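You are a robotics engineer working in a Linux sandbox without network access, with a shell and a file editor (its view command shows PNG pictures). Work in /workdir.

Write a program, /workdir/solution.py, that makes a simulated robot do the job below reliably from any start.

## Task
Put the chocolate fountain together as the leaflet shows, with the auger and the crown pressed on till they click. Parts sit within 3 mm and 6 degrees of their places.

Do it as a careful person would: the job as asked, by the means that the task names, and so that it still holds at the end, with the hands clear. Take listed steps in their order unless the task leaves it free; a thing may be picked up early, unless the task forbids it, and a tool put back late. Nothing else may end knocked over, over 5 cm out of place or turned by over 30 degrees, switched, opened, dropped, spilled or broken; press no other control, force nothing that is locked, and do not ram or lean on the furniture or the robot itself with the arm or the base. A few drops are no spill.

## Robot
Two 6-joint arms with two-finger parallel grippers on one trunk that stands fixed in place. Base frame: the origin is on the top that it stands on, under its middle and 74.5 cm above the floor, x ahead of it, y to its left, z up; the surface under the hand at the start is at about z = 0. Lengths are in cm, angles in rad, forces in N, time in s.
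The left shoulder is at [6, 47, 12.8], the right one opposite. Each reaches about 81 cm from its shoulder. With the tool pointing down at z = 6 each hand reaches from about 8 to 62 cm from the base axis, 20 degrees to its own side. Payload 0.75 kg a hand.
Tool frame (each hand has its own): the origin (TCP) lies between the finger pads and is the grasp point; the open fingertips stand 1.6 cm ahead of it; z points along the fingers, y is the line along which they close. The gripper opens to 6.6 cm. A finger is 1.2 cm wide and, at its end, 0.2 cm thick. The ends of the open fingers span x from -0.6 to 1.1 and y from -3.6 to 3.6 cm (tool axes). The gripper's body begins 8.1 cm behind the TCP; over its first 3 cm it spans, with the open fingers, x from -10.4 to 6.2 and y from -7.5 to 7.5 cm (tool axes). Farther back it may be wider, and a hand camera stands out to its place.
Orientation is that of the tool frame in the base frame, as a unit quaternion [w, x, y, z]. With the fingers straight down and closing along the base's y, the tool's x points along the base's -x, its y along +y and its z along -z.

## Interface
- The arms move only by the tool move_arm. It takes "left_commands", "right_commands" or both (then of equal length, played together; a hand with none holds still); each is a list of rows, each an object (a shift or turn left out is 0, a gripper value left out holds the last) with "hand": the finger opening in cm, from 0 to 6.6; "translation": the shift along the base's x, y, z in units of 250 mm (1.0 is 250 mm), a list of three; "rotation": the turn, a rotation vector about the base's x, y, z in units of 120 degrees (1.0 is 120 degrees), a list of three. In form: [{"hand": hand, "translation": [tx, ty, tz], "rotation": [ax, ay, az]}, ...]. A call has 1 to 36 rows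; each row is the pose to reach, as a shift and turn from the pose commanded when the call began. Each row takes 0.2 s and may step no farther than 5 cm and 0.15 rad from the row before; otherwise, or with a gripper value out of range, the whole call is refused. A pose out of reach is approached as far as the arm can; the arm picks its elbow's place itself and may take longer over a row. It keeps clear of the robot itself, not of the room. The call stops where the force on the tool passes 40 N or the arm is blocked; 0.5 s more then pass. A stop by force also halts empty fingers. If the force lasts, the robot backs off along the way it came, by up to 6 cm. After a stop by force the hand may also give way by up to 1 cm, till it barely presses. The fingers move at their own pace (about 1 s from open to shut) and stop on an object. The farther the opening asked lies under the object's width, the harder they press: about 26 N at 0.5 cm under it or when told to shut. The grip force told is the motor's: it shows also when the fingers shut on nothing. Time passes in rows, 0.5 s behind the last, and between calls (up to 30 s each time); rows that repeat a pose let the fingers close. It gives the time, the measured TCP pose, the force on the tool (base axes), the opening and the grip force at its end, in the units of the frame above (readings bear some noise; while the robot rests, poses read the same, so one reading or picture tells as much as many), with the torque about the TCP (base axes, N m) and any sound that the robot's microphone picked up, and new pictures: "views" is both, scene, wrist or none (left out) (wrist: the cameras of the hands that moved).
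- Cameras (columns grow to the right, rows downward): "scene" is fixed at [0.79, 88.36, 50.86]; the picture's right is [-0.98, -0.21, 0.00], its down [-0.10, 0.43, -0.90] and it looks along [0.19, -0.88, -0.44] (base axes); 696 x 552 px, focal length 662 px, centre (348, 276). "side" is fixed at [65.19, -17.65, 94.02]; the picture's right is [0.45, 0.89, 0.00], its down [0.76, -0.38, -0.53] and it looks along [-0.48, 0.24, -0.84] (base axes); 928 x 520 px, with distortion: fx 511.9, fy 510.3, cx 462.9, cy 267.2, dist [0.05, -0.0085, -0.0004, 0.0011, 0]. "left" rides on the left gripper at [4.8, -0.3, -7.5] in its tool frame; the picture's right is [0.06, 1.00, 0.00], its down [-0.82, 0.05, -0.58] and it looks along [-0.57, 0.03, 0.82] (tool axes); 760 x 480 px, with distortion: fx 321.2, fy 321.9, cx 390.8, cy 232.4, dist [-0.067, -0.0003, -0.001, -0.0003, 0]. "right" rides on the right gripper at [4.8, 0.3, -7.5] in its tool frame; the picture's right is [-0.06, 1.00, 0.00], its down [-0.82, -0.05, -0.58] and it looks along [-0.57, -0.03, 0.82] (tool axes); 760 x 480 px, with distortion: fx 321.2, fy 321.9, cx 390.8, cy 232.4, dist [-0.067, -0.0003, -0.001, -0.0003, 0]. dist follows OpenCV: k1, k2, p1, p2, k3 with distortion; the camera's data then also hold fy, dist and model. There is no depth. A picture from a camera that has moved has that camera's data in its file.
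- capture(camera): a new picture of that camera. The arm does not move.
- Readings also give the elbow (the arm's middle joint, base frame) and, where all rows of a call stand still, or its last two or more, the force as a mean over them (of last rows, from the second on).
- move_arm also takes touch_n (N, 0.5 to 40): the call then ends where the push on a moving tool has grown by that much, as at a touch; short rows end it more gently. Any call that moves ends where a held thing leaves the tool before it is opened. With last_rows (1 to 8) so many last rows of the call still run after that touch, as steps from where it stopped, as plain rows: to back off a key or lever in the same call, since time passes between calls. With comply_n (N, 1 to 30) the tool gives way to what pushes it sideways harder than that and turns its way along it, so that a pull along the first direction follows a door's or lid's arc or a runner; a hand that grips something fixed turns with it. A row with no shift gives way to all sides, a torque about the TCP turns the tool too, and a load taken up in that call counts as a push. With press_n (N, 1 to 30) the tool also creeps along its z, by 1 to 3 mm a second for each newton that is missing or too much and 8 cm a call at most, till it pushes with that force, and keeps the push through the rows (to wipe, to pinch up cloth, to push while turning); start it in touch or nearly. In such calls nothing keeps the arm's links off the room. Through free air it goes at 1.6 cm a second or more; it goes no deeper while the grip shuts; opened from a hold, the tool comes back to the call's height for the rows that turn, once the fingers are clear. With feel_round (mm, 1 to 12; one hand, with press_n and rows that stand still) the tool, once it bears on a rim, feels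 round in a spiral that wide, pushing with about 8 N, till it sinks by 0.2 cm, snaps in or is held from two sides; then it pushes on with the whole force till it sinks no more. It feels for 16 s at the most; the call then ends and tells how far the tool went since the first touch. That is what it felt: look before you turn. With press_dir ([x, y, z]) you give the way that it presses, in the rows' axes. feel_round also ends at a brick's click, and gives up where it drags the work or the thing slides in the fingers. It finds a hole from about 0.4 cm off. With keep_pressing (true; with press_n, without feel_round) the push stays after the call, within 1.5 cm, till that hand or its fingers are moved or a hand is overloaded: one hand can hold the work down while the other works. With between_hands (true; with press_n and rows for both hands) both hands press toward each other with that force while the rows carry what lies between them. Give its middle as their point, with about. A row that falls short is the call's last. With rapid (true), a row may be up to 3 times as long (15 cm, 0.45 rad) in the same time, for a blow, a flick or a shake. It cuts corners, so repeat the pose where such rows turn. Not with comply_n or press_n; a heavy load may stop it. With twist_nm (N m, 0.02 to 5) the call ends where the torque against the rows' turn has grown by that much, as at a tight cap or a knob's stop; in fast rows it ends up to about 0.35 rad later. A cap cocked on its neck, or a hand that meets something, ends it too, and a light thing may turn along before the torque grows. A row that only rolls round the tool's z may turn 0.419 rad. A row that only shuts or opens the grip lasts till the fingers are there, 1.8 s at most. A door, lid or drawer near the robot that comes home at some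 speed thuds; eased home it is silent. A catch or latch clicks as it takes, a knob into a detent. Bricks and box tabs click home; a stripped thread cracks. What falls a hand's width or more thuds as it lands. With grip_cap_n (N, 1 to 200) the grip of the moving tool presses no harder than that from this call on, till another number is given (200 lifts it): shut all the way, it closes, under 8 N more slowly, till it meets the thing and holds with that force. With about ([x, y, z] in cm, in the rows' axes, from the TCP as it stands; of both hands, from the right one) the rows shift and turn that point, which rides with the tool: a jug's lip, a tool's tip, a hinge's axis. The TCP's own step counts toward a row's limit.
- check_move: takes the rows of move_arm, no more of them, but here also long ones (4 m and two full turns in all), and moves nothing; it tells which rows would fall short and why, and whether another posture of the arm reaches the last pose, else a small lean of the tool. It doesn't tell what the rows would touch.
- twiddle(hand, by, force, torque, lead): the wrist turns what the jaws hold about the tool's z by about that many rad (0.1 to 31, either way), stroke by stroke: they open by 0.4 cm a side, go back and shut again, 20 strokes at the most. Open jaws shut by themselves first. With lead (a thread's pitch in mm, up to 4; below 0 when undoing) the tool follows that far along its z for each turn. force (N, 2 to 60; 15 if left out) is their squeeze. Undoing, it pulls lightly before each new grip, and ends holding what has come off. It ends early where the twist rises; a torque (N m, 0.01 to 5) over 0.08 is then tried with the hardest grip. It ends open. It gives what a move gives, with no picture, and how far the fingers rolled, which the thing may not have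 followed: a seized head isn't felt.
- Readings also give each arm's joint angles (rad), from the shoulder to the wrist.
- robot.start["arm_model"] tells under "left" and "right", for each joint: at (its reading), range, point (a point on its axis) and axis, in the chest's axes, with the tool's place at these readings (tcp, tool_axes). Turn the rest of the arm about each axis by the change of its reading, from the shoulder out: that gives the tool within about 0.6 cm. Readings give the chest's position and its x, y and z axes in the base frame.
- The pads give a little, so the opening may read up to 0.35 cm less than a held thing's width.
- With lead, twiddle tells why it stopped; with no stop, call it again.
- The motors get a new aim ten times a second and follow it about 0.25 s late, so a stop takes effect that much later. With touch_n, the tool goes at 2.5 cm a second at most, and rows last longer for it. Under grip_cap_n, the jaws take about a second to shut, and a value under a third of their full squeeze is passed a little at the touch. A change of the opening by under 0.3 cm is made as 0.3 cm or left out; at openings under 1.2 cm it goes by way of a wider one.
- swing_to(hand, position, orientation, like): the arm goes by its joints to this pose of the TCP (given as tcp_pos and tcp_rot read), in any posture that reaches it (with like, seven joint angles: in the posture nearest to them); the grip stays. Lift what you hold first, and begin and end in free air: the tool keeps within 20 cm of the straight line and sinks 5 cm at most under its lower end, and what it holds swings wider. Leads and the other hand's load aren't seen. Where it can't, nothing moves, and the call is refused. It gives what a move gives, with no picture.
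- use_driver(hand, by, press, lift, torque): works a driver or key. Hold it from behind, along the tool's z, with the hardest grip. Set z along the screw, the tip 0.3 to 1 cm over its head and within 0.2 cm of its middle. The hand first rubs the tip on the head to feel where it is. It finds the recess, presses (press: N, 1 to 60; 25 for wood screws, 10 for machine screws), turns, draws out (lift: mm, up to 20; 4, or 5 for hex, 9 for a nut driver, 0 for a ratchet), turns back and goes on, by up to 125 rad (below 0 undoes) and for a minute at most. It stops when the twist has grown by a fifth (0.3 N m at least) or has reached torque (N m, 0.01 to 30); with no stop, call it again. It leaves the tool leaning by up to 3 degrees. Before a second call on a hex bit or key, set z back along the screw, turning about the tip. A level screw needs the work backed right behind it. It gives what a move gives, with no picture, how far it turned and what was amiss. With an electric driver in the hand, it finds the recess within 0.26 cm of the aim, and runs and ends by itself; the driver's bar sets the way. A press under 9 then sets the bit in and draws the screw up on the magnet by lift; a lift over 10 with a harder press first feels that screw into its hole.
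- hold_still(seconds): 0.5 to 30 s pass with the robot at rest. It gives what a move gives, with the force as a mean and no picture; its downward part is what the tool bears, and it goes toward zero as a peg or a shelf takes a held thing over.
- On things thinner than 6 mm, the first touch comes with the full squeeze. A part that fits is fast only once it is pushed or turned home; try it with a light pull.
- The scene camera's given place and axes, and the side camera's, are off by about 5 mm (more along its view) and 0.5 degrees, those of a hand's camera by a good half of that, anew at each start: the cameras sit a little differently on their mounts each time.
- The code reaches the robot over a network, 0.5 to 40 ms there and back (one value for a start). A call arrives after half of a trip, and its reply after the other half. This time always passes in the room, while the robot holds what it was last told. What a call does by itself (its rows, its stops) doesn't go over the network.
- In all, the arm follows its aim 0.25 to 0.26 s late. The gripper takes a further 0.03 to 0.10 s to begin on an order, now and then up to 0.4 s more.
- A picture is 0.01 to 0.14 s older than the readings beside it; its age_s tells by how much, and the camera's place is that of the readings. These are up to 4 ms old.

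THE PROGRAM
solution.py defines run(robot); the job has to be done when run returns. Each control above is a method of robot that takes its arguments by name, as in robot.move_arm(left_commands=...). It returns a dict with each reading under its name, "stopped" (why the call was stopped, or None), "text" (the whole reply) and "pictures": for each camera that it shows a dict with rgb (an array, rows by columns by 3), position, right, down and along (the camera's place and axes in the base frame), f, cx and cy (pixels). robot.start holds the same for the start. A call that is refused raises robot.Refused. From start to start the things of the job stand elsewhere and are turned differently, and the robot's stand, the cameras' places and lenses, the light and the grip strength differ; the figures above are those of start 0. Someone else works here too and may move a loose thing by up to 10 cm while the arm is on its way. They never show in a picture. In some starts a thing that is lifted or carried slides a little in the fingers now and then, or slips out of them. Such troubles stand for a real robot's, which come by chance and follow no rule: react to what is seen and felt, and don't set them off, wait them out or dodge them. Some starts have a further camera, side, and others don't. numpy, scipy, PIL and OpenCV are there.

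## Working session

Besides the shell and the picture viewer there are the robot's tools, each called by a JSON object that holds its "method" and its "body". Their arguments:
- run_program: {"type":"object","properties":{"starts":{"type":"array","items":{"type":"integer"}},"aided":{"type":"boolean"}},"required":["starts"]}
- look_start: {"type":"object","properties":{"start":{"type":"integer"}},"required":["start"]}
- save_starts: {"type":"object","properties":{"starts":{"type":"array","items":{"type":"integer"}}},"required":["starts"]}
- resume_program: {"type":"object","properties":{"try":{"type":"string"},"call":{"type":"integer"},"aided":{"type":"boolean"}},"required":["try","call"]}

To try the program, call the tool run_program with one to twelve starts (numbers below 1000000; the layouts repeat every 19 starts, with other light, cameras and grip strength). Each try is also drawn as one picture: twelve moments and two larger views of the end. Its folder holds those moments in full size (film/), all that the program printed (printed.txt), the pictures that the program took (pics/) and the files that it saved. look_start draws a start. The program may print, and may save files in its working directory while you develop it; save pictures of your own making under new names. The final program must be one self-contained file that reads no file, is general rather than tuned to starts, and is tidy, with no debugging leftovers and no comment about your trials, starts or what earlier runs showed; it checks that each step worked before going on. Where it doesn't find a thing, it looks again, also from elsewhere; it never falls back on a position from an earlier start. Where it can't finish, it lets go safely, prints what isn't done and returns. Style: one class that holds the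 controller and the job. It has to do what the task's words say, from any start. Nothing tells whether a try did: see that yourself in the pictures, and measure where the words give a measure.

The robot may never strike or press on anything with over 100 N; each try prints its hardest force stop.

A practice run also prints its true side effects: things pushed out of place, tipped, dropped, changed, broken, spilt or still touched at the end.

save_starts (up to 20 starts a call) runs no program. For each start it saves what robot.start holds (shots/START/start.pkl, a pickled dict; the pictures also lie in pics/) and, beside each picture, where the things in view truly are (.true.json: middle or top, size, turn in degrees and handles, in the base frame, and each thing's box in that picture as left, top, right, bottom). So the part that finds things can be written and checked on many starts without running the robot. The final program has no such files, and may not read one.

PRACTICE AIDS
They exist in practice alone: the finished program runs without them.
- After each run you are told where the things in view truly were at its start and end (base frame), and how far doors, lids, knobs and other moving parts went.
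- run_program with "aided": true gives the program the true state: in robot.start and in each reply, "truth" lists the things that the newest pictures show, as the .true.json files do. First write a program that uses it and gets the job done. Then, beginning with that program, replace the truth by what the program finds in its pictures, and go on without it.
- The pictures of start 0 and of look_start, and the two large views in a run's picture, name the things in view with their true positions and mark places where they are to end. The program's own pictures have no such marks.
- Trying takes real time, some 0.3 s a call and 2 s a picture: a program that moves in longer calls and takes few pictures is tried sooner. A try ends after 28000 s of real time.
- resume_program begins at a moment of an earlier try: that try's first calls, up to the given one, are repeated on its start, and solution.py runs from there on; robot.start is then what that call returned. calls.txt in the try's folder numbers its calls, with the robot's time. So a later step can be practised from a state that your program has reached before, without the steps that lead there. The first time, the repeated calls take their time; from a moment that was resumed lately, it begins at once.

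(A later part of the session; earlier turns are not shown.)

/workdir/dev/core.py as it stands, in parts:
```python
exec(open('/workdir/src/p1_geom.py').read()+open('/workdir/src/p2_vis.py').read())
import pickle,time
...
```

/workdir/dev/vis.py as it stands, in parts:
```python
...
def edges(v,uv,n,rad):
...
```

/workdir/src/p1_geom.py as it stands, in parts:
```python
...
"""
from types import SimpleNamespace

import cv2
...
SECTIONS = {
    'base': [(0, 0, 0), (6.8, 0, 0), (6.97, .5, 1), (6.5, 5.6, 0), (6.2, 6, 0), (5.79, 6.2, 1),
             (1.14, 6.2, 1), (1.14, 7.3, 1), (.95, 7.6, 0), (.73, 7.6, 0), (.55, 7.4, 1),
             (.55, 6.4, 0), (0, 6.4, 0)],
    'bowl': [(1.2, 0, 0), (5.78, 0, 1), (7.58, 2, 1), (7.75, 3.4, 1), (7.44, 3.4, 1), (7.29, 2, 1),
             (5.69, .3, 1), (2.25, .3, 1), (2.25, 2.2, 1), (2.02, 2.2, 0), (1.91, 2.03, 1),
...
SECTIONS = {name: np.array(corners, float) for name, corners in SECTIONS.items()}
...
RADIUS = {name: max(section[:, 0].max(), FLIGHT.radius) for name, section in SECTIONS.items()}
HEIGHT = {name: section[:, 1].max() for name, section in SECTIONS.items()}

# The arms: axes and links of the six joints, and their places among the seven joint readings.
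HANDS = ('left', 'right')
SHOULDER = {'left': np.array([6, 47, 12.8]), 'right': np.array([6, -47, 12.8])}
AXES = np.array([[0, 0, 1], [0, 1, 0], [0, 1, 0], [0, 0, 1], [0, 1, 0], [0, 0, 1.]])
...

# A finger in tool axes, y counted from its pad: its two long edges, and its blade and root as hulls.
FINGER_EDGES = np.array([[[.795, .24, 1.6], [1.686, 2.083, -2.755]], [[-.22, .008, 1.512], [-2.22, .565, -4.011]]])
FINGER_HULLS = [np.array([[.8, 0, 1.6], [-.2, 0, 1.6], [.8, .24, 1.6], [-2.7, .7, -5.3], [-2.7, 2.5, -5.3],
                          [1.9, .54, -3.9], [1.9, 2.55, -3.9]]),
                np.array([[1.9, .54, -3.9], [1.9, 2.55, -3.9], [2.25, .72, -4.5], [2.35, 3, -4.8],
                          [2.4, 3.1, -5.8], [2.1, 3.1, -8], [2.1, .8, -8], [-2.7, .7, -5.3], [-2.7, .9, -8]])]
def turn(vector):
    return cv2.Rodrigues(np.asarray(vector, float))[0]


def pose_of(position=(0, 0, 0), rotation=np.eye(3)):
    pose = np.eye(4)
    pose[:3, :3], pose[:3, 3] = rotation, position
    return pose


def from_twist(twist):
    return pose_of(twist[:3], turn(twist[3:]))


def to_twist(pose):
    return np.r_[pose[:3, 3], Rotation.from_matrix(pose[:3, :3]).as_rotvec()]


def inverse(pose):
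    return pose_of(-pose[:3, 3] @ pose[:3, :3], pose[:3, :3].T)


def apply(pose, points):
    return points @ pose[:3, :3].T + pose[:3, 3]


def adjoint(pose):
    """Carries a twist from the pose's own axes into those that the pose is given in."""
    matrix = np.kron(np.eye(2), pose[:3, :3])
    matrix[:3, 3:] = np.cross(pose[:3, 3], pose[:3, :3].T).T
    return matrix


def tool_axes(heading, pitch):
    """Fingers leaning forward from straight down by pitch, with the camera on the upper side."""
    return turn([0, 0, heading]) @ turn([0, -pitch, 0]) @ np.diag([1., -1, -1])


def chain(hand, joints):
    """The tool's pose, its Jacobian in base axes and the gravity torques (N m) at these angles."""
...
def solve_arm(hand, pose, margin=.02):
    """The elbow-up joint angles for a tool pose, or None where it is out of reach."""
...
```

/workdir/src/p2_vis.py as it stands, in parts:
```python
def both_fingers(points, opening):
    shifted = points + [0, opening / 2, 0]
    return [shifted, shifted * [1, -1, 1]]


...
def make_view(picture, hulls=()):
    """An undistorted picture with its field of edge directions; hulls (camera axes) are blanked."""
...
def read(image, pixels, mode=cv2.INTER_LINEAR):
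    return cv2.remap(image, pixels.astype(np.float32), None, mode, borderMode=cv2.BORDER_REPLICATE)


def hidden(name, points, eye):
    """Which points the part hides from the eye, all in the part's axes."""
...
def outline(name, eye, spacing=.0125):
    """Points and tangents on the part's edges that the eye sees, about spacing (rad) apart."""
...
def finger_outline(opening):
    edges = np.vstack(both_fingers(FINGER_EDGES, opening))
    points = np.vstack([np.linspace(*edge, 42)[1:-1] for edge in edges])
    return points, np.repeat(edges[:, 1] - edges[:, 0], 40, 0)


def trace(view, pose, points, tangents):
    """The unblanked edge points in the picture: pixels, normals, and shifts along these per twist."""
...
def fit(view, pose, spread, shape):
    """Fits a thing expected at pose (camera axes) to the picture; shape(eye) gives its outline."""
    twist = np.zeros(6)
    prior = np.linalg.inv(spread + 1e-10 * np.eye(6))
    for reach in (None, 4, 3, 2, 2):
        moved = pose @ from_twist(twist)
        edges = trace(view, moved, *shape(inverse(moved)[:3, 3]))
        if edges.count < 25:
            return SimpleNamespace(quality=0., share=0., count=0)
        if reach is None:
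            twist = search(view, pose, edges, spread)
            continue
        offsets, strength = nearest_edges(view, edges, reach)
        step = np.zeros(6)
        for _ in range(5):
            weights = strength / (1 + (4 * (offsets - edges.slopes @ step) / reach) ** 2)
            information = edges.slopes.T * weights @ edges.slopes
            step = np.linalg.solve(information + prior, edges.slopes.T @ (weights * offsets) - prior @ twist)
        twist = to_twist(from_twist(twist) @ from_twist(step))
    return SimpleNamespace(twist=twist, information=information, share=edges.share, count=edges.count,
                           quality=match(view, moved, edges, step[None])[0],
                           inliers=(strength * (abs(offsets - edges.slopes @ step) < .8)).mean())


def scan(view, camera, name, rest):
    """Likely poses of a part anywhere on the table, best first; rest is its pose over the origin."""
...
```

```bash
cd /workdir/src; python3 - <<'E'
s=open('p1_geom.py').read()
s=s.replace("from types import SimpleNamespace\n","from copy import deepcopy\nfrom types import SimpleNamespace\n")
s=s.replace('''
# The arms: axes and links of the six joints, and their places among the seven joint readings.
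''','''
# The steps in the leaflet's order. seat: height of the part's foot in the finished fountain;
# grip, past: where the fingertips take it (height, distance beyond its axis); width: of that place;
# pitches: leans of the tool (degrees), best first; mouths: where it has to be threaded on the way
# down, as the guiding part, the height on that part and the height on the part itself.
STEPS = {
    'bowl': SimpleNamespace(hand='left', seat=6.2, grip=.9, past=.2, width=4.5, pitches=(30, 36, 42),
                            mouths=[('base', 7.6, 0)]),
    'tower': SimpleNamespace(hand='left', seat=6.5, grip=11.6, past=.6, width=3.12, pitches=(55, 45, 65, 35),
                             mouths=[('bowl', 2.2, 0)]),
    'auger': SimpleNamespace(hand='left', seat=6.4, grip=13.9, past=.5, width=1.28, pitches=(65, 55, 72, 80),
                             mouths=[('tower', 13.2, 0), ('tower', 13.2, 1.5), ('base', 7.6, 0)]),
    'large tier': SimpleNamespace(hand='right', seat=9.07, grip=1.55, past=.1, width=4.9, pitches=(42, 45),
                                  mouths=[('tower', 13.2, 1.1), ('tower', 6.88, 1.1)]),
    'middle tier': SimpleNamespace(hand='right', seat=12.26, grip=1.55, past=.1, width=4.4, pitches=(38, 42, 45),
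                                   mouths=[('tower', 13.2, 1.1), ('tower', 9.88, 1.1)]),
    'small tier': SimpleNamespace(hand='right', seat=15.26, grip=1.55, past=.1, width=3.92, pitches=(38, 42, 45),
                                  mouths=[('tower', 13.2, 1.1)]),
    'crown': SimpleNamespace(hand='right', seat=18.9, grip=1.5, past=.3, width=5.4, pitches=(38, 42, 45),
                             mouths=[('tower', 13.2, 0)])}
CLICKING = ('auger', 'crown')

# The arms: joint axes, the links behind them with their masses (kg), and the joints' ranges.
''')
s=s.replace('''
# A finger in tool axes''','''STIFFNESS = np.array([43, 265, 227, 10, 37, 10.])   # N m per rad
MOUNT = {'left': np.array([4.77, -.28, -7.46, -.4902, -.4614, 1.4592]),
         'right': np.array([4.76, .31, -7.46, -.4686, -.4978, 1.5745])}
# Spheres (x, y, z, radius in tool axes) that cover the gripper's body, its cameras and the wrist.
HAND_SPHERES = np.array([[0, y, -10.6, 2.8] for y in (-5, 0, 5)] + [[0, y, -5, 2.6] for y in (-3.6, 3.6)]
                        + [[-9.2, y, -11.6, 2.4] for y in (-1.2, 1.2)]
                        + [[-5, 0, -12, 3], [5, 0, -9.3, 1.6], [0, 0, -15, 4]])
# Places from which a hand looks over its half of the table: x, |y|, turn off the arm's line, pitch.
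SURVEY = [(35, 41, 15, 25), (34, 24, 25, 20), (30, 17, 80, 20), (20, 24, 35, 20), (23, 17, 45, 25), (23, 9, 25, 40)]
# Spread of the errors in an arm's readings: a wandering rest, tool, joints, stand, sag, link lengths.
ARM_ERRORS = np.r_[[.07] * 3, [.003] * 3, [.15] * 3, [.01] * 3, .012, .012, .015, .025, .035, .05,
                   [.3] * 3, .003, .003, .015, .015, .15, .15]

# A finger in tool axes''')
s+='''def error_basis(arm):
    """The twist of the tool for one unit of each of the errors in ARM_ERRORS."""
    to_tool = np.kron(np.eye(2), arm.pose[:3, :3].T)
    links = np.c_[(arm.points[[2, 4]] - arm.points[[1, 2]]) / 30, np.zeros((2, 3))].T
    return to_tool @ np.c_[np.eye(6), to_tool.T, arm.jacobian, np.eye(6, 3), (arm.jacobian * arm.gravity)[:, 1:5], links]


def friction_lead(arm, sense):
    """How far the command must lie ahead of joints that last moved in this sense (+1 or -1)."""
    load = arm.gravity[1]
    return (np.array([0, -4.75 - 1.95 * load, -9, 0, 0, 0])
            + sense * [2.5, 5.25 + 1.45 * abs(load), 9, 3.5, 4.5, 3]) / 1000


def raised(pose, height):
    return pose_of([0, 0, height]) @ pose


def tilt(pose):
    return np.arccos(np.clip(pose[2, 2], -1, 1))


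def spread_of(*deviations):
    return np.diag(np.square(deviations))


def other(hand):
    return HANDS[hand == 'left']


def facing(hand, point, offset, pitch):
    """Tool axes that point from the shoulder to the point, turned forward by offset (degrees)."""
    line = np.arctan2(point[1] - SHOULDER[hand][1], point[0] - SHOULDER[hand][0])
    return tool_axes(line + np.sign(SHOULDER[hand][1]) * np.radians(offset), np.radians(pitch))


'''
open('p1_geom.py','w').write(s)
s=open('p2_vis.py').read()
s=s.replace("weights = strength / (1","weights = min(1, 150 / edges.count) * strength / (1")
open('p2_vis.py','w').write(s)
E
cat > p3_job.py <<'E'
class FountainJob:
    """The estimator, the arm controller and the job. A step that goes wrong raises RuntimeError."""

    def __init__(self, robot):
        self.robot, self.reply = robot, robot.start
        self.command = {hand: self.reading(hand) for hand in HANDS}
        self.aim = self.joints()
        self.sense = {hand: np.ones(6, int) for hand in HANDS}
        self.trim = {hand: np.zeros((3, 6)) for hand in HANDS}
        self.random = np.random.default_rng(1)
        self.clicks = 0
        cameras = {hand + ' camera': hand for hand in HANDS}
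        deviations = {**dict.fromkeys(HANDS, ARM_ERRORS), **dict.fromkeys(cameras, [.25, .25, .4, .006, .006, .006]),
                      **dict.fromkeys(SECTIONS, [0] * 6)}
        ends = np.cumsum([len(values) for values in deviations.values()])
        self.slot = {name: slice(end - len(deviations[name]), end) for name, end in zip(deviations, ends)}
        self.belief = SimpleNamespace(
            parent=dict(cameras), local={name: from_twist(MOUNT[hand]) for name, hand in cameras.items()},
            errors={hand: 0 * ARM_ERRORS for hand in HANDS},
            spread=spread_of(*np.concatenate(list(deviations.values()))))

    # ---- Readings and the filter ----

    def reading(self, hand):
        rotation = Rotation.from_quat(np.roll(self.reply[hand + '_tcp_rot'], -1)).as_matrix()
        return pose_of(self.reply[hand + '_tcp_pos'], rotation)

    def joints(self):
        angles = {hand: solve_arm(hand, self.reading(hand), -.05) for hand in HANDS}
        for hand, signs in zip(HANDS, ([-1, 1, 1, -1, 1, -1], 1)):
            if angles[hand] is None:
                angles[hand] = np.delete(self.reply[hand + '_joint angles'], 2) * signs
        return angles

    def opening(self, hand):
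        return self.reply[hand + '_gripper_width']

    def parts(self, *parents):
        """The known parts that rest on the table (None), on the base or in a hand; all if none is named."""
        known = self.belief.parent
        return [name for name in SECTIONS if name in known and (not parents or known[name] in parents)]

    def locate(self, frame, joints):
        """A frame's true pose, and its twist in base axes per unit of each error in the filter."""
        if frame is None:
            return np.eye(4), np.zeros((6, len(self.belief.spread)))
        pose, effect = self.locate(self.belief.parent.get(frame), joints)
        if frame in HANDS:
            arm = chain(frame, joints[frame])
            basis = error_basis(arm)
            pose = arm.pose @ from_twist(basis @ self.belief.errors[frame])
        else:
            pose, basis = pose @ self.belief.local[frame], np.eye(6)
        effect[:, self.slot[frame]] = adjoint(pose) @ basis
        return pose, effect

    def relative(self, frame, origin, joints=None):
        """A frame's pose in the axes of origin, and its own twist per unit of each error."""
        (pose, effect), (zero, zero_effect) = (self.locate(f, joints or self.joints()) for f in (frame, origin))
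        return inverse(zero) @ pose, adjoint(inverse(pose)) @ (effect - zero_effect)

    def pose(self, frame, origin=None):
        return self.relative(frame, origin)[0]

    def attach(self, name, parent, spread, pose=None):
        """Lets a part ride on parent from now on; with a pose, all that was known of it is dropped."""
        belief, slot = self.belief, self.slot[name]
        carry = np.eye(len(belief.spread))
        belief.local[name], carry[slot] = self.relative(name, parent) if pose is None else (pose, 0)
        belief.parent[name] = parent
        belief.spread = carry @ belief.spread @ carry.T
        belief.spread[slot, slot] += spread

    def slack(self, name):
        """The covariance of what may have happened to a part unseen: a nudge, or a slide in the grip."""
        slack, slot, parent = np.zeros_like(self.belief.spread), self.slot[name], self.belief.parent[name]
        spin = .15 * (name == 'auger')
        if parent in HANDS:
            grip = adjoint(pose_of([0, 0, STEPS[name].grip + .3], self.belief.local[name][:3, :3].T))
            slack[slot, slot] = grip @ spread_of(.25, .06, .25, .02, .07, .02) @ grip.T + spread_of(0, 0, 0, 0, 0, spin)
        elif parent:
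            slack[slot, slot] = spread_of(.08, .08, .15, .02, .02, spin)
            slack[self.slot['base'], self.slot['base']] = spread_of(.3, .3, 0, 0, 0, 0)
        else:
            slack[slot, slot] = spread_of(.4, .4, .03, .008, .008, spin)
        return slack

    def measure(self, shot, name, shape, slack=0, least=.2):
        """Fits an outline to a picture and, if it agrees well enough, corrects the filter by it."""
        belief = self.belief
        pose, effect = self.relative(name, shot.camera, shot.joints)
        wide = effect @ (belief.spread + slack) @ effect.T + 1e-10 * np.eye(6)
        found = fit(shot.view, pose, wide, shape)
        found.good = found.quality > least
        if not found.good:
            return found
        noise = np.linalg.inv(found.information + 1e-3 * np.eye(6))
        surprise = found.twist + noise @ np.linalg.solve(wide, found.twist)
        sight = .003 * np.r_[inverse(pose)[:3, 3], 0, 0, 0]
        noise += spread_of(.02, .02, .02, .004, .004, .004) + np.outer(sight, sight)
        if surprise @ np.linalg.solve(effect @ belief.spread @ effect.T + noise, surprise) > 18:
            belief.spread = belief.spread + slack
        shared = effect @ belief.spread
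        gain = np.linalg.solve(shared @ effect.T + noise, shared).T
        spread, change = belief.spread - gain @ shared, gain @ surprise
        belief.spread = (spread + spread.T) / 2
        for hand in HANDS:
            belief.errors[hand] += change[self.slot[hand]]
        for frame, local in belief.local.items():
            belief.local[frame] = local @ from_twist(change[self.slot[frame]])
        return found

    # ---- Looking ----

    def shoot(self, hand, calibrate=False):
        """Takes a picture with a hand's camera; the fingers in it tell how the camera is mounted."""
        picture = self.robot.capture(camera=hand)['pictures'][hand]
        shot = SimpleNamespace(camera=hand + ' camera', joints=self.joints())
        if calibrate:
            shot.view = make_view(picture)
            self.measure(shot, hand, lambda eye: finger_outline(self.opening(hand)), least=.35)
        hulls = [apply(self.pose(each, shot.camera), points) for each in HANDS for hull in FINGER_HULLS
                 for points in both_fingers(hull, self.opening(each))]
        shot.view = make_view(picture, [hull for hull in hulls if hull[:, 2].min() > 0])
        return shot

    def see(self, shot, name):
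        """Measures one part in a picture, leaving out the edges that other parts hide."""
        others = {each: self.relative(name, each, shot.joints)[0] for each in self.parts() if each != name}
        eyes = {each: self.relative(shot.camera, each, shot.joints)[0][:3, 3] for each in others}

        def shape(eye):
            points, tangents = outline(name, eye)
            for each, pose in others.items():
                if np.linalg.norm(pose[:2, 3]) < 25:
                    keep = ~hidden(each, apply(pose, points), eyes[each])
                    points, tangents = points[keep], tangents[keep]
            return points, tangents

        return self.measure(shot, name, shape, self.slack(name), .17)

    def look(self, *hands):
        """Measures all parts in new pictures of these hands, and returns the names of those seen."""
        for name in self.parts(*HANDS):
            self.belief.spread += .1 * self.slack(name)
        seen = set()
        for hand in hands:
            shot = self.shoot(hand)
            near = {name: np.linalg.norm(self.pose(name, shot.camera)[:3, 3]) for name in self.parts()}
            seen |= {name for name in near if near[name] < 50 and self.see(shot, name).good}
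        return seen

    def overlaps(self, name, pose):
        return any(np.hypot(*(self.pose(each) - pose)[:2, 3]) < .75 * (RADIUS[each] + RADIUS[name])
                   for each in self.parts(None) if each != name)

    def identify(self, name, shots):
        """Searches the pictures for a part on the table, and keeps the place that most of them bear out."""
        before, best = self.belief, (.2, None)
        rest, guesses = pose_of([0, 0, 0 if name == 'base' else .3]), []
        for shot in shots:
            camera = self.relative(shot.camera, None, shot.joints)[0]
            guesses += [(pose, shot) for pose in scan(shot.view, camera, name, rest)[:12]
                        if not self.overlaps(name, pose)][:2]
        for pose, first in guesses:
            for spin in np.arange(6 if name == 'auger' else 1) * np.pi / 3:
                self.belief = deepcopy(before)
                self.attach(name, None, spread_of(1, 1, .03 if name == 'base' else .2, .004, .004, .3 * (name == 'auger')),
                            pose @ pose_of(rotation=turn([0, 0, spin])))
                fits = [self.see(first, name)]
                if fits[0].good:
                    fits += [self.see(shot, name) for shot in shots if shot is not first]
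                weights = np.array([found.share ** 2 for found in fits])
                merit = weights @ [found.quality for found in fits] / (weights.sum() + .3)
                if merit > best[0] and not self.overlaps(name, self.pose(name)):
                    best = merit, self.belief
        self.belief = best[1] or before

    def survey(self, hand, names):
        """Looks over a hand's half of the table for these parts, and from other places if one is missing."""
        for name in names:
            self.belief.parent.pop(name, None)
        for scatter in (0, 4, 6):
            shots = []
            for x, y, offset, pitch in SURVEY:
                point = np.array([x, y * np.sign(SHOULDER[hand][1]), 30]) + scatter * self.random.uniform([-.5, -1, 0], 1)
                self.travel(hand, pose_of(point, facing(hand, point, offset, pitch)))
                shots.append(self.shoot(hand, calibrate=True))
                for name in self.parts():
                    self.see(shots[-1], name)
            for name in names:
                if name not in self.parts():
                    self.identify(name, shots)
            if set(names) <= set(self.parts()):
                break

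    # ---- Moving ----

    def joints_for(self, hand, pose, margin=.02):
        """The joint readings at which the tool truly has this pose, or None."""
        joints = solve_arm(hand, pose, -.05)
        for _ in range(2):
            if joints is not None:
                error = from_twist(error_basis(chain(hand, joints)) @ self.belief.errors[hand])
                joints = solve_arm(hand, pose @ inverse(error), margin)
        return joints

    def note(self, reply):
        """Takes in a reply; the farther an arm has moved, the less is known of its wandering error."""
        before, self.reply = self.joints(), reply
        self.clicks += 'click' in reply['text']
        for hand, joints in self.joints().items():
            kept = np.exp(-np.linalg.norm(joints - before[hand]) - .01)
            rest = slice(self.slot[hand].start, self.slot[hand].start + 6)
            self.belief.errors[hand][:6] *= kept
            self.belief.spread[rest] *= kept
            self.belief.spread[:, rest] *= kept
            self.belief.spread[rest, rest] += (1 - kept ** 2) * spread_of(*ARM_ERRORS[:6])

    def send(self, hand, commands, opening=None):
        """Plays commanded joint angles as rows of move_arm, splitting steps that are too long."""
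        poses = [self.command[hand]]
        for joints in commands:
            start = poses[-1]
            step = to_twist(inverse(start) @ chain(hand, joints).pose)
            count = int(max(np.linalg.norm(step[:3]) / 4.8, np.linalg.norm(step[3:]) / .145)) + 1
            poses += [start @ from_twist(step * (i + 1) / count) for i in range(count)]
        while len(poses) > 1:
            rows = []
            for pose in poses[1:37]:
                rotation = to_twist(pose @ inverse(poses[0]))[3:]
                if np.linalg.norm(rotation) > 2.8:
                    break
                rows.append({'translation': ((pose - poses[0])[:3, 3] / 25).tolist(),
                             'rotation': (rotation / np.radians(120)).tolist(),
                             **({} if opening is None else {'hand': float(opening)})})
            self.note(self.robot.move_arm(**{hand + '_commands': rows}))
            poses = poses[len(rows):]
            self.command[hand] = poses[0]
            if self.reply['stopped']:
                self.command[hand], self.aim[hand] = self.reading(hand), self.joints()[hand]
                raise RuntimeError(f'the {hand} arm was stopped: {self.reply["stopped"]}')

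    def drive(self, hand, path, pushes=None, opening=None):
        """Runs through joint angles, leading the joints by their friction and by a downward push."""
        commands = []
        for joints, push in zip(path, np.zeros(len(path)) if pushes is None else pushes):
            change, arm = joints - self.aim[hand], chain(hand, joints)
            sense = np.where(abs(change) > 3e-4, np.sign(change), self.sense[hand]).astype(int)
            self.aim[hand], self.sense[hand] = joints, sense
            commands.append(joints + friction_lead(arm, sense) + self.trim[hand][sense, range(6)]
                            - push * arm.jacobian[2] / 100 / STIFFNESS)
        self.send(hand, commands + commands[-1:], opening)

    def settle(self, hand):
        """Corrects the joints that have come to rest off their aim, and learns the lead they need."""
        for _ in range(4):
            aim, error = self.aim[hand], self.aim[hand] - self.joints()[hand]
            miss = chain(hand, aim).jacobian @ error
            if np.linalg.norm(miss * [1, 1, .6, 8, 8, 2]) < .08:
                return
            off = abs(error) > [.0006, .001, .001, .002, .002, .003]
            short = off & (error * self.sense[hand] > 0)
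            self.trim[hand][self.sense[hand], range(6)] += np.clip(error, -.02, .02) * np.where(short, .8, .5 * off)
            self.aim[hand] = aim - error * off
            self.drive(hand, [aim])

    def glide(self, hand, goal, pace=1.5):
        """Moves the tool in a straight line, by pace (cm) a row."""
        start = self.pose(hand)
        step = to_twist(inverse(start) @ goal)
        count = int(np.linalg.norm(step * [1, 1, 1, 20, 20, 20]) / pace) + 1
        path = [self.joints_for(hand, start @ from_twist(step * (i + 1) / count)) for i in range(count)]
        if any(joints is None for joints in path):
            raise RuntimeError(f'the {hand} arm cannot reach {goal[:3, 3].round(1)}')
        self.aim[hand] = self.joints()[hand]
        self.drive(hand, path)

    def grip(self, hand, opening):
        self.drive(hand, [self.aim[hand]] * 5, opening=opening)

    def aloft(self, hand, pose):
        """The pose raised, as far as the arm can, till the hand and its load are above all other parts."""
        held = self.parts(hand)
        lowest = min([pose[2, 3] - 2, *(apply(pose, HAND_SPHERES[:, :3])[:, 2] - HAND_SPHERES[:, 3]),
                      *((pose @ self.belief.local[name])[2, 3] for name in held)])
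        top = max([HEIGHT['auger'] + .5] + [STEPS[name].seat + HEIGHT[name] for name in self.parts('base')])
        for rise in np.arange(top + 2.5 - lowest, 0, -.5):
            if self.joints_for(hand, raised(pose, rise), .03) is not None:
                return raised(pose, rise)
        return pose

    def travel(self, hand, goal):
        """Goes up, across by the joints, and down to the goal."""
        here = self.pose(hand)
        start, end = self.aloft(hand, here), self.aloft(hand, goal)
        joints = self.joints_for(hand, end)
        if joints is None:
            raise RuntimeError(f'the {hand} arm cannot reach {goal[:3, 3].round(1)}')
        if start[2, 3] > here[2, 3] + .5:
            self.glide(hand, start)
        count = int(np.linalg.norm(joints - self.aim[hand]) / (.05 if self.parts(hand) else .08)) + 3
        shares = (1 - np.cos(np.linspace(0, np.pi, count + 1)[1:, None])) / 2
        self.drive(hand, self.aim[hand] + shares * (joints - self.aim[hand]))
        if end is not goal:
            self.glide(hand, goal)

    def clearance(self, hand, joints, ignored):
        """The least gap between the gripper's body or forearm and the table, the parts and the robot."""
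        arm = chain(hand, joints)
        centres = np.vstack([apply(arm.pose, HAND_SPHERES[:, :3]), np.linspace(arm.points[2], arm.points[4], 6),
                             np.linspace(arm.points[1], arm.points[2], 6)[2:]])
        radii = np.r_[HAND_SPHERES[:, 3], [4] * 10]
        posts = [(self.pose(name), RADIUS[name], HEIGHT[name]) for name in self.parts(None, 'base') if name not in ignored]
        posts += [(np.eye(4), 200, 1), (pose_of([-3, 0, 0]), 8, 100), (pose_of(SHOULDER[hand] * [1, 1, 0]), 7, 14)]
        gaps = []
        for pose, radius, height in posts:
            x, y, z = apply(inverse(pose), centres).T
            gaps.append(np.hypot(np.maximum(np.hypot(x, y) - radius, 0), z - np.clip(z, 0, height)) - radii)
        return np.min(gaps)

    def approach(self, hand, point, pitch, side, rise, ignored, past=0.):
        """The cost and pose of the best way to bring the fingertips to a point, with room to rise."""
        best = np.inf, None
        for offset in side * np.array([14, 22, 30, 40, 50, 65, 80, 95, 110]):
            axes = facing(hand, point, offset, pitch)
            ahead = np.cross([0, 0, 1], axes[:, 1])
            pose = pose_of(point + past * ahead - axes @ FINGER_HULLS[0][1], axes)
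            low, high = (self.joints_for(hand, raised(pose, height), .07) for height in (0, rise))
            if low is not None and high is not None:
                wrist = np.hypot(*(chain(hand, low).points[4] - SHOULDER[hand])[:2])
                cost = (abs(offset) / 50 + max(3 - self.clearance(hand, low, ignored), 0) ** 2
                        + max(14 - wrist, 0) / 4 + 5 * max(.4 - min(low[4], high[4]), 0))
                best = min(best, (cost, pose), key=lambda entry: entry[0])
        return best

    # ---- The job ----

    def wake(self):
        """Draws both hands back to their own sides, with their cameras turned up front."""
        for hand in HANDS:
            pose = self.pose(hand)
            line = (pose[:3, 3] - SHOULDER[hand])[:2]
            pose[:3, 3] = *(SHOULDER[hand][:2] + 30 * line / np.linalg.norm(line)), 32
            self.glide(hand, pose, 3)
        for hand in HANDS:
            point = SHOULDER[hand] * [1, .75, 0] + [26, 0, 32]
            self.travel(hand, pose_of(point, facing(hand, point, 20, 25)))
            self.anchor(hand)

    def anchor(self, hand):
        """Gives the arm its command anew as a whole, since rows only ever shift it."""
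        pose = self.command[hand]
        orientation = np.roll(Rotation.from_matrix(pose[:3, :3]).as_quat(), 1)
        self.note(self.robot.swing_to(hand=hand, position=pose[:3, 3].tolist(), orientation=orientation.tolist()))

    def watch(self, hand):
        """Parks the idle hand where its camera sees the fountain from the side."""
        base = self.pose('base')[:3, 3]
        line = (SHOULDER[hand] - base)[:2] + [14, 0]
        point = np.r_[base[:2] + 24 * line / np.linalg.norm(line), 26]
        pose = pose_of(point, tool_axes(np.arctan2(-line[1], -line[0]), np.radians(80)))
        if np.linalg.norm(self.pose(hand) - pose) > 2:
            self.travel(hand, pose)

    def plan(self, name):
        """Tool poses that take the part where it is and hold it on its seat, with one lean for both."""
        step, options = STEPS[name], []
        source = apply(self.pose(name), np.array([0, 0, step.grip]))
        target = apply(self.pose('base'), np.array([0, 0, step.seat + step.grip]))
        for rank, pitch in enumerate(step.pitches):
            for side in (1, -1):
                take = self.approach(step.hand, source, pitch, side, 17, [name], step.past)
                put = self.approach(step.hand, target, pitch, side, self.headroom() - step.seat, SECTIONS, step.past)
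                options.append((take[0] + put[0] + rank / 2, take[1], put[1]))
        cost, take, put = min(options, key=lambda entry: entry[0])
        if cost > 12:
            raise RuntimeError(f'there is no free way to carry the {name}')
        return take, put

    def headroom(self):
        """A height just over the fountain as it now stands."""
        return 1 + max([HEIGHT['base']] + [STEPS[name].seat + HEIGHT[name] for name in self.parts('base')])

    def expect(self, name, *hands):
        if name not in self.look(*hands):
            raise RuntimeError(f'the {name} is not seen where it should be')

    def pick(self, name):
        """Takes the part, closing in on it look by look. Returns the tool's pose for its seat."""
        step, hand = STEPS[name], STEPS[name].hand
        take, put = self.plan(name)
        spot = np.array([0, 0, step.grip])
        offset = take[:3, 3] - apply(self.pose(name), spot)
        self.travel(hand, raised(take, 9))
        for height in (3, 0, 0):
            self.expect(name, hand)
            take[:3, 3] = apply(self.pose(name), spot) + offset
            self.glide(hand, raised(take, height), .8)
            self.settle(hand)
        self.grip(hand, max(step.width - 1, 0))
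        if abs(self.opening(hand) - step.width) > .6:
            raise RuntimeError(f'the fingers did not close on the {name}')
        self.attach(name, hand, spread_of(.1, .1, .05, 0, 0, 0))
        self.belief.spread += .3 * self.slack(name)
        self.glide(hand, raised(take, 3), .5)
        self.expect(name, hand)
        return put

    def holding(self, name, point, height):
        """The tool's pose that holds the part upright, with its axis at this height at the point."""
        axes = self.pose(name)[:3, :3]
        upright = pose_of(point - [0, 0, height], turn(np.cross(axes[:, 2], [0, 0, 1])) @ axes)
        return upright @ inverse(self.belief.local[name])

    def line_up(self, name, guide, level, height, gap):
        """Brings the held part to gap over a mouth, and corrects by the pictures till it is centred."""
        hand = STEPS[name].hand
        for _ in range(4):
            self.glide(hand, self.holding(name, apply(self.pose(guide), np.array([0, 0, level + gap])), height), .6)
            self.settle(hand)
            self.expect(name, other(hand), hand)
            miss = apply(self.pose(name, guide), np.array([0, 0, height])) - [0, 0, level + gap]
            if np.hypot(*miss[:2]) < .1 and abs(miss[2]) < .3 and tilt(self.pose(name)) < .025:
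                return

    def insert(self, name, put):
        step, hand = STEPS[name], STEPS[name].hand
        self.travel(hand, raised(put, self.headroom() + .5 - step.seat))
        self.expect(name, other(hand), hand)
        for mouth in step.mouths:
            self.line_up(name, *mouth, .5)
        seat = apply(self.pose(step.mouths[-1][0]), np.array([0, 0, step.mouths[-1][1]]))
        seat[2] = self.pose('base')[2, 3] + step.seat
        self.glide(hand, self.holding(name, seat, .3), .25)
        self.look(other(hand), hand)

    def press(self, name):
        hand = STEPS[name].hand
        clicks = self.clicks
        for force in range(4, 36, 4):
            self.drive(hand, [self.aim[hand]] * 4, np.linspace(force - 3, force, 4))
            self.look(other(hand), hand)
            if self.clicks > clicks:
                break
        self.drive(hand, [self.aim[hand]] * 8, np.linspace(force, 0, 8))

    def release(self, name):
        step, hand = STEPS[name], STEPS[name].hand
        self.attach(name, 'base', spread_of(.08, .08, .15, .03, .03, 0))
        self.grip(hand, min(step.width + 1.5, 6.6))
        self.glide(hand, raised(self.pose(hand), 2), .5)
        self.grip(hand, 6.6)
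        self.look(other(hand), hand)

    def run(self):
        self.wake()
        self.survey('left', ['bowl', 'base', 'tower', 'auger'])
        self.watch('left')
        self.survey('right', ['large tier', 'middle tier', 'small tier', 'crown'])
        for name, step in STEPS.items():
            self.watch(other(step.hand))
            self.insert(name, self.pick(name))
            if name in CLICKING:
                self.press(name)
            self.release(name)


def run(robot):
    FountainJob(robot).run()
E
cat > dbg.py <<'E'


# ================= development wrapper =================
import pickle, traceback, time
np.set_printoptions(precision=2, suppress=True, linewidth=220)
TN = {'chocolate fountain base': 'base', 'fountain bowl': 'bowl', 'fountain tower': 'tower', 'fountain crown': 'crown'}
class Spy:
    def __init__(s, robot): s.r = robot; s.start = robot.start; s.Refused = robot.Refused; s.n = 0; s.truth = {}; s.pic = None; s.take(robot.start)
    def take(s, r):
        for t in r.get('truth') or []: s.truth[TN.get(t['name'], t['name'])] = dict(t, n=s.n)
    def __getattr__(s, k):
        def f(**kw):
            r = getattr(s.r, k)(**kw); s.n += 1; s.take(r)
            if k == 'capture': s.pic = r['pictures'][kw['camera']]
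            return r
        return f
class Dbg(FountainJob):
    def __init__(s, robot):
        s.out = open('log.txt', 'w'); s.quiet = 0; s.shots = []; s.depth = 0; s.moves = []; s.states = {}
        super().__init__(Spy(robot))
    def say(s, *a): print(f'[{s.robot.n} {s.reply["time"]}]' + ' ' * s.depth, *a, file=s.out, flush=True)
    def note(s, r):
        super().note(r)
        x = ' | '.join(l for l in r['text'].split('\n') if not l.startswith(('time:', 'left_', 'right_', 'chest', 'left joints', 'right joints')))
        if x: s.say('TEXT', x)
    def send(s, hand, commands, opening=None):
        try: super().send(hand, commands, opening)
        finally:
            q = s.joints()[hand]; e = s.aim[hand] - q; r = s.reply
            s.moves.append(dict(n=s.robot.n, hand=hand, cmd=commands[-1], aim=s.aim[hand], q=q, sense=s.sense[hand], F=r.get(hand + '_mean force', r[hand + '_wrist_force']), M=r[hand + '_wrist_torque']))
            s.say('mv', hand[0], len(commands), s.pose(hand)[:3, 3], 'off', -(chain(hand, q).jacobian @ e)[:3], 'dq', (-e * 1000).round(0), 'F', np.round(r.get(hand + '_mean force', r[hand + '_wrist_force']), 0), 'w', s.opening(hand), r[hand + '_gripper_force'])
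    def shoot(s, hand, calibrate=False):
        shot = super().shoot(hand, calibrate); p = dict(s.robot.pic); p['rgb'] = cv2.imencode('.jpg', p['rgb'], [1, 95])[1]
        shot.rec = dict(n=s.robot.n, hand=hand, pic=p, truth=dict(s.robot.truth), joints=shot.joints, belief=deepcopy(s.belief), reply={k: v for k, v in s.reply.items() if k != 'pictures'}, fits={})
        s.shots.append(shot.rec); return shot
    def vs(s, name, truth=None):
        P = s.pose(name); c = apply(P, np.array([0, 0, HEIGHT[name] / 2])); t = (truth or s.robot.truth).get(name)
        o = f'{name} {P[:3, 3]} tilt {np.degrees(P[:2, 2]).round(1)}'
        if t and t['n'] >= s.robot.n - 2: o += f' ERR {c - t["centre"]} true z {t["foot_top_z"][0]} tilt {t.get("tilt")}'
        return o
    def measure(s, shot, name, shape, *a, **k):
        T = s.relative(name, shot.camera, shot.joints)[0]
        f = super().measure(shot, name, shape, *a, **k)
        if not s.quiet and f.count:
            s.say(f' fit {shot.camera[0]} {name} q {f.quality:.2f} in {f.inliers:.2f} sh {f.share:.2f} n {f.count}', f.twist * [1, 1, 1, 57.3, 57.3, 57.3], '' if f.good else 'BAD')
            if hasattr(shot, 'rec'):
                T = T @ from_twist(f.twist); shot.rec['fits'][name] = (f.good, f.quality, trace(shot.view, T, *shape(inverse(T)[:3, 3])).pixels.astype(np.float32))
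        return f
    def look(s, *h, **k):
        seen = super().look(*h, **k)
        for n in s.parts():
            if n in seen: s.say(' est', s.vs(n), s.belief.parent[n] or '')
        return seen
    def identify(s, name, *a, **k):
        s.quiet += 1; t = time.process_time()
        try: r = super().identify(name, *a, **k)
        finally: s.quiet -= 1
        tr = s.robot.truth.get(name)
        s.say('IDENT', s.vs(name) if name in s.parts() else name + ' MISSING', r, tr and tr['centre'], f'{time.process_time() - t:.1f}s'); return r
def _wrap(k):
    def f(s, *a, **kw):
        s.say('>>', k, *[x for x in a if not isinstance(x, np.ndarray)]); s.depth += 1
        try: return getattr(FountainJob, k)(s, *a, **kw)
        except RuntimeError as e:
            if not getattr(e, 'told', 0): e.told = 1; s.say('RAISE', k, e)
            raise
        finally: s.depth -= 1
    setattr(Dbg, k, f)
for _k in 'wake survey watch pick insert line_up press release lower recover put_down verify refind stand_up thread fit_part'.split():
    if hasattr(FountainJob, _k): _wrap(_k)
def run(robot):
    j = Dbg(robot)
    try: j.run()
    except Exception: j.say(traceback.format_exc()); print(traceback.format_exc()[-600:])
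    finally:
        pickle.dump(dict(shots=j.shots, moves=j.moves, belief=j.belief), open('log.pkl', 'wb')); print('calls', j.robot.n, 'pics', len(j.shots), 'time', j.reply['time'], 'cpu', round(time.process_time()))
E
cat > mk.sh <<'E'
cd /workdir/src; cat p1_geom.py p2_vis.py p3_job.py > final.py
if [ "$1" = final ]; then cp final.py ../solution.py; else cat final.py dbg.py $1 > ../solution.py; fi
python3 -c "import ast;ast.parse(open('/workdir/solution.py').read())"; wc -l final.py
E
sh mk.sh; cd ../dev; cat > u5.py <<'E'
import sys; sys.path.insert(0,'/workdir')
from solution import *
class R:
    Refused=Exception
    def capture(s,camera): return {'pictures':{camera:s.e['pic']},'truth':list(s.e['truth'].values())}
for s in sys.argv[1:]:
    L=pickle.load(open(f'../runs/006_start{s}/log.pkl','rb'))['pics']; r=R(); r.start=L[0]['last']; j=Dbg(r); j.out=sys.stdout
    for h,names in (('left',['bowl','base','tower','auger']),('right',['large tier','middle tier','small tier','crown'])):
        shots=[]
        for e in L:
            if e['cam']==h:
                j.quiet=1; r.e=e; j.note(e['last']); shots.append(j.shoot(h,True))
                for n in j.parts(): j.see(shots[-1],n)
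        for n in names: j.identify(n,shots)
    for n in j.parts(): print(n,j.pose(n)[:3,3]-[*j.robot.truth[n]['centre'][:2],j.robot.truth[n]['foot_top_z'][0]],end='; ')
    print()
    for h in HANDS: print(j.belief.errors[h][6:]/ARM_ERRORS[6:])
E
time python3 u5.py 1 3
```

```text
859 final.py
[4 17.4] IDENT bowl [35.41 20.37  0.26] tilt [ 0. -0.] ERR [ 0.41  0.47 -0.14] true z 0.4 tilt 0 None [35.0, 19.9, 2.1] 5.5s
[4 17.4] IDENT base [26.26 -6.6  -0.  ] tilt [0.1 0.2] ERR [ 0.66  0.52 -0.  ] true z 0.0 tilt 0 None [25.6, -7.1, 3.8] 2.4s
[4 17.4] IDENT tower [23.25 26.75  0.29] tilt [ 0.  -0.1] ERR [ 0.55  0.34 -0.11] true z 0.4 tilt 0 None [22.7, 26.4, 7.0] 2.9s
[4 17.4] IDENT auger [22.77 11.62  0.33] tilt [ 0. -0.] ERR [ 0.47  0.41 -0.07] true z 0.4 tilt 0 None [22.3, 11.2, 8.0] 4.2s
[8 31.6] IDENT large tier [ 38.49 -24.94   0.4 ] tilt [-0.5 -0. ] ERR [ 0.48  1.06 -0.05] true z 0.4 tilt 0 None [38.0, -26.0, 1.7] 2.9s
[8 31.6] IDENT middle tier [ 25.81 -35.5    0.35] tilt [ 0. -0.] ERR [ 0.61  0.5  -0.1 ] true z 0.4 tilt 0 None [25.2, -36.0, 1.7] 2.5s
[8 31.6] IDENT small tier [ 25.15 -23.63   0.27] tilt [ 0.1 -0.1] ERR [ 0.65  0.86 -0.18] true z 0.4 tilt 0 None [24.5, -24.5, 1.7] 2.3s
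[8 31.6] IDENT crown [ 43.06 -36.42   0.32] tilt [-0.2  0.1] ERR [ 0.46  0.78 -0.13] true z 0.4 tilt 0 None [42.6, -37.2, 1.8] 2.6s
base [ 0.48  0.29 -0.  ]; bowl [ 0.38  0.27 -0.08]; tower [ 0.43  0.17 -0.27]; auger [ 0.46  0.17 -0.09]; crown [ 0.46  0.78 -0.08]; large tier [ 0.37  0.87 -0.01]; middle tier [ 0.51  0.42 -0.05]; small tier [ 0.6   0.76 -0.13]; 
[-0.09  0.96 -0.34  0.35  0.01  0.12  0.02  0.43 -0.09  0.84 -1.18  0.61 -1.32  0.21  0.33  0.13  0.19 -0.13 -0.01 -0.62  0.29]
[ 0.51  0.23 -0.5  -0.3  -0.26 -0.11 -1.04 -0.2   0.05  0.78 -0.74 -0.54  0.22  0.74  0.27 -0.06  0.44  0.24  1.37 -1.62  0.04]
[4 16.6] IDENT bowl [36.36 29.35  0.28] tilt [-0.  0.] ERR [ 0.65  0.05 -0.12] true z 0.4 tilt 0 None [35.7, 29.3, 2.1] 5.4s
[4 16.6] IDENT base [34.05  2.79 -0.  ] tilt [0.  0.2] ERR [ 0.75  0.1  -0.  ] true z 0.0 tilt 0 None [33.3, 2.7, 3.8] 2.2s
[4 16.6] IDENT tower [17.5  38.14  0.04] tilt [-0.1  0. ] ERR [0.69 0.04 0.04] true z 0.0 tilt 0 None [16.8, 38.1, 6.6] 2.5s
[4 16.6] IDENT auger [23.6  21.06  0.29] tilt [-0.  -0.1] ERR [ 0.8   0.04 -0.11] true z 0.4 tilt 0 None [22.8, 21.0, 8.0] 7.0s
[8 30.6] IDENT large tier [ 38.5  -15.83   0.31] tilt [ 0.  -0.1] ERR [ 0.3  -0.14 -0.14] true z 0.4 tilt 0 None [38.2, -15.7, 1.7] 2.7s
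[8 30.6] IDENT middle tier [ 25.49 -25.03   0.51] tilt [-0.1 -0.2] ERR [0.39 0.27 0.06] true z 0.4 tilt 0 None [25.1, -25.3, 1.7] 2.5s
[8 30.6] IDENT small tier [ 26.77 -13.81   0.45] tilt [0.2 0.1] ERR [0.28 0.29 0.  ] true z 0.4 tilt 0 None [26.5, -14.1, 1.7] 2.4s
[8 30.6] IDENT crown [ 42.85 -26.44   0.42] tilt [-0.2 -0. ] ERR [ 0.45 -0.04 -0.03] true z 0.4 tilt 0 None [42.4, -26.4, 1.8] 2.7s
base [ 0.48 -0.18 -0.  ]; bowl [ 0.84 -0.19 -0.03]; tower [0.91 0.01 0.  ]; auger [ 0.66 -0.08 -0.16]; crown [ 0.45 -0.04  0.02]; large tier [ 0.24 -0.12 -0.21]; middle tier [0.32 0.25 0.04]; small tier [0.22 0.26 0.04]; 
[ 0.06 -0.13  0.07  0.19  0.3   0.01 -1.06  0.19 -0.22 -0.   -1.05  0.04  0.45  0.69  0.22  0.29  0.    0.25 -0.81  0.44  0.16]
[ 0.06  0.29 -0.38 -0.51 -0.25  0.04 -1.2  -0.09  0.12  0.11  0.88  0.21  1.48  1.39  0.78  0.7   0.36  0.22  0.05  0.06 -0.03]
real	0m37.107s
user	0m56.080s
sys	0m0.241s
```

{"method": "run_program", "body": {"starts": [0], "aided": true}}

```text
start 0: the program ran to its end; ended at 296 s after 177 calls; force stops 1, the hardest at 52 N; side effects: fountain tower is still touched; fountain auger is still touched; picture: runs/007_start0/film.png
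truly, at the start (base frame, cm): chocolate fountain base middle [33.7, 2.5, 3.8], turned -9.0 degrees; fountain bowl middle [32.4, 31.4, 2.1], turned -13.0 degrees; fountain tower middle [13.1, 28.5, 6.6], turned 48.0 degrees; large tier middle [38.4, -15.9, 1.7], turned -92.0 degrees; middle tier middle [25.3, -25.5, 1.7], turned -92.0 degrees; small tier middle [25.0, -14.0, 1.7], turned -92.0 degrees; auger middle [23.5, 19.5, 8.0], turned -90.0 degrees; fountain crown middle [39.5, -27.8, 1.8], turned 17.0 degrees; parts tray middle [32.3, -20.2, 0.8], turned -92.0 degrees; parts tray middle [32.0, 26.5, 0.8], turned -90.0 degrees; leaflet middle [57.5, 3.0, 13.3], turned -90.0 degrees
truly, at the end (base frame, cm): chocolate fountain base middle [33.6, 2.5, 3.8], turned -10.0 degrees; fountain bowl middle [33.7, 2.5, 7.9], turned -25.0 degrees; fountain tower middle [33.7, 2.6, 13.1], turned 39.0 degrees; large tier middle [38.4, -15.9, 1.7], turned -92.0 degrees; middle tier middle [25.3, -25.5, 1.7], turned -92.0 degrees; small tier middle [25.0, -14.0, 1.7], turned -92.0 degrees; auger middle [33.7, 2.6, 13.8], turned -83.0 degrees; fountain crown middle [39.5, -27.8, 1.8], turned 17.0 degrees; parts tray middle [32.3, -20.2, 0.8], turned -92.0 degrees; leaflet middle [57.5, 3.0, 13.3], turned -90.0 degrees; parts tray middle [32.0, 26.5, 0.8], turned -90.0 degrees
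le "solution.py", line 642, in drive
    self.send(hand, commands + commands[-1:], opening)
    ~~~~~~~~~^^^^^^^^^^^^^^^^^^^^^^^^^^^^^^^^^^^^^^^^^
  File "solution.py", line 886, in send
    try: super().send(hand, commands, opening)
         ~~~~~~~~~~~~^^^^^^^^^^^^^^^^^^^^^^^^^
  File "solution.py", line 631, in send
    raise RuntimeError(f'the {hand} arm was stopped: {self.reply["stopped"]}')
RuntimeError: the left arm was stopped: stopped in row 5 (left hand): the force on the tool passed its limit at 52 N (the readings are from after the stop); the commanded pose is now the measured one

calls 177 pics 70 time 296.1 cpu 47
```

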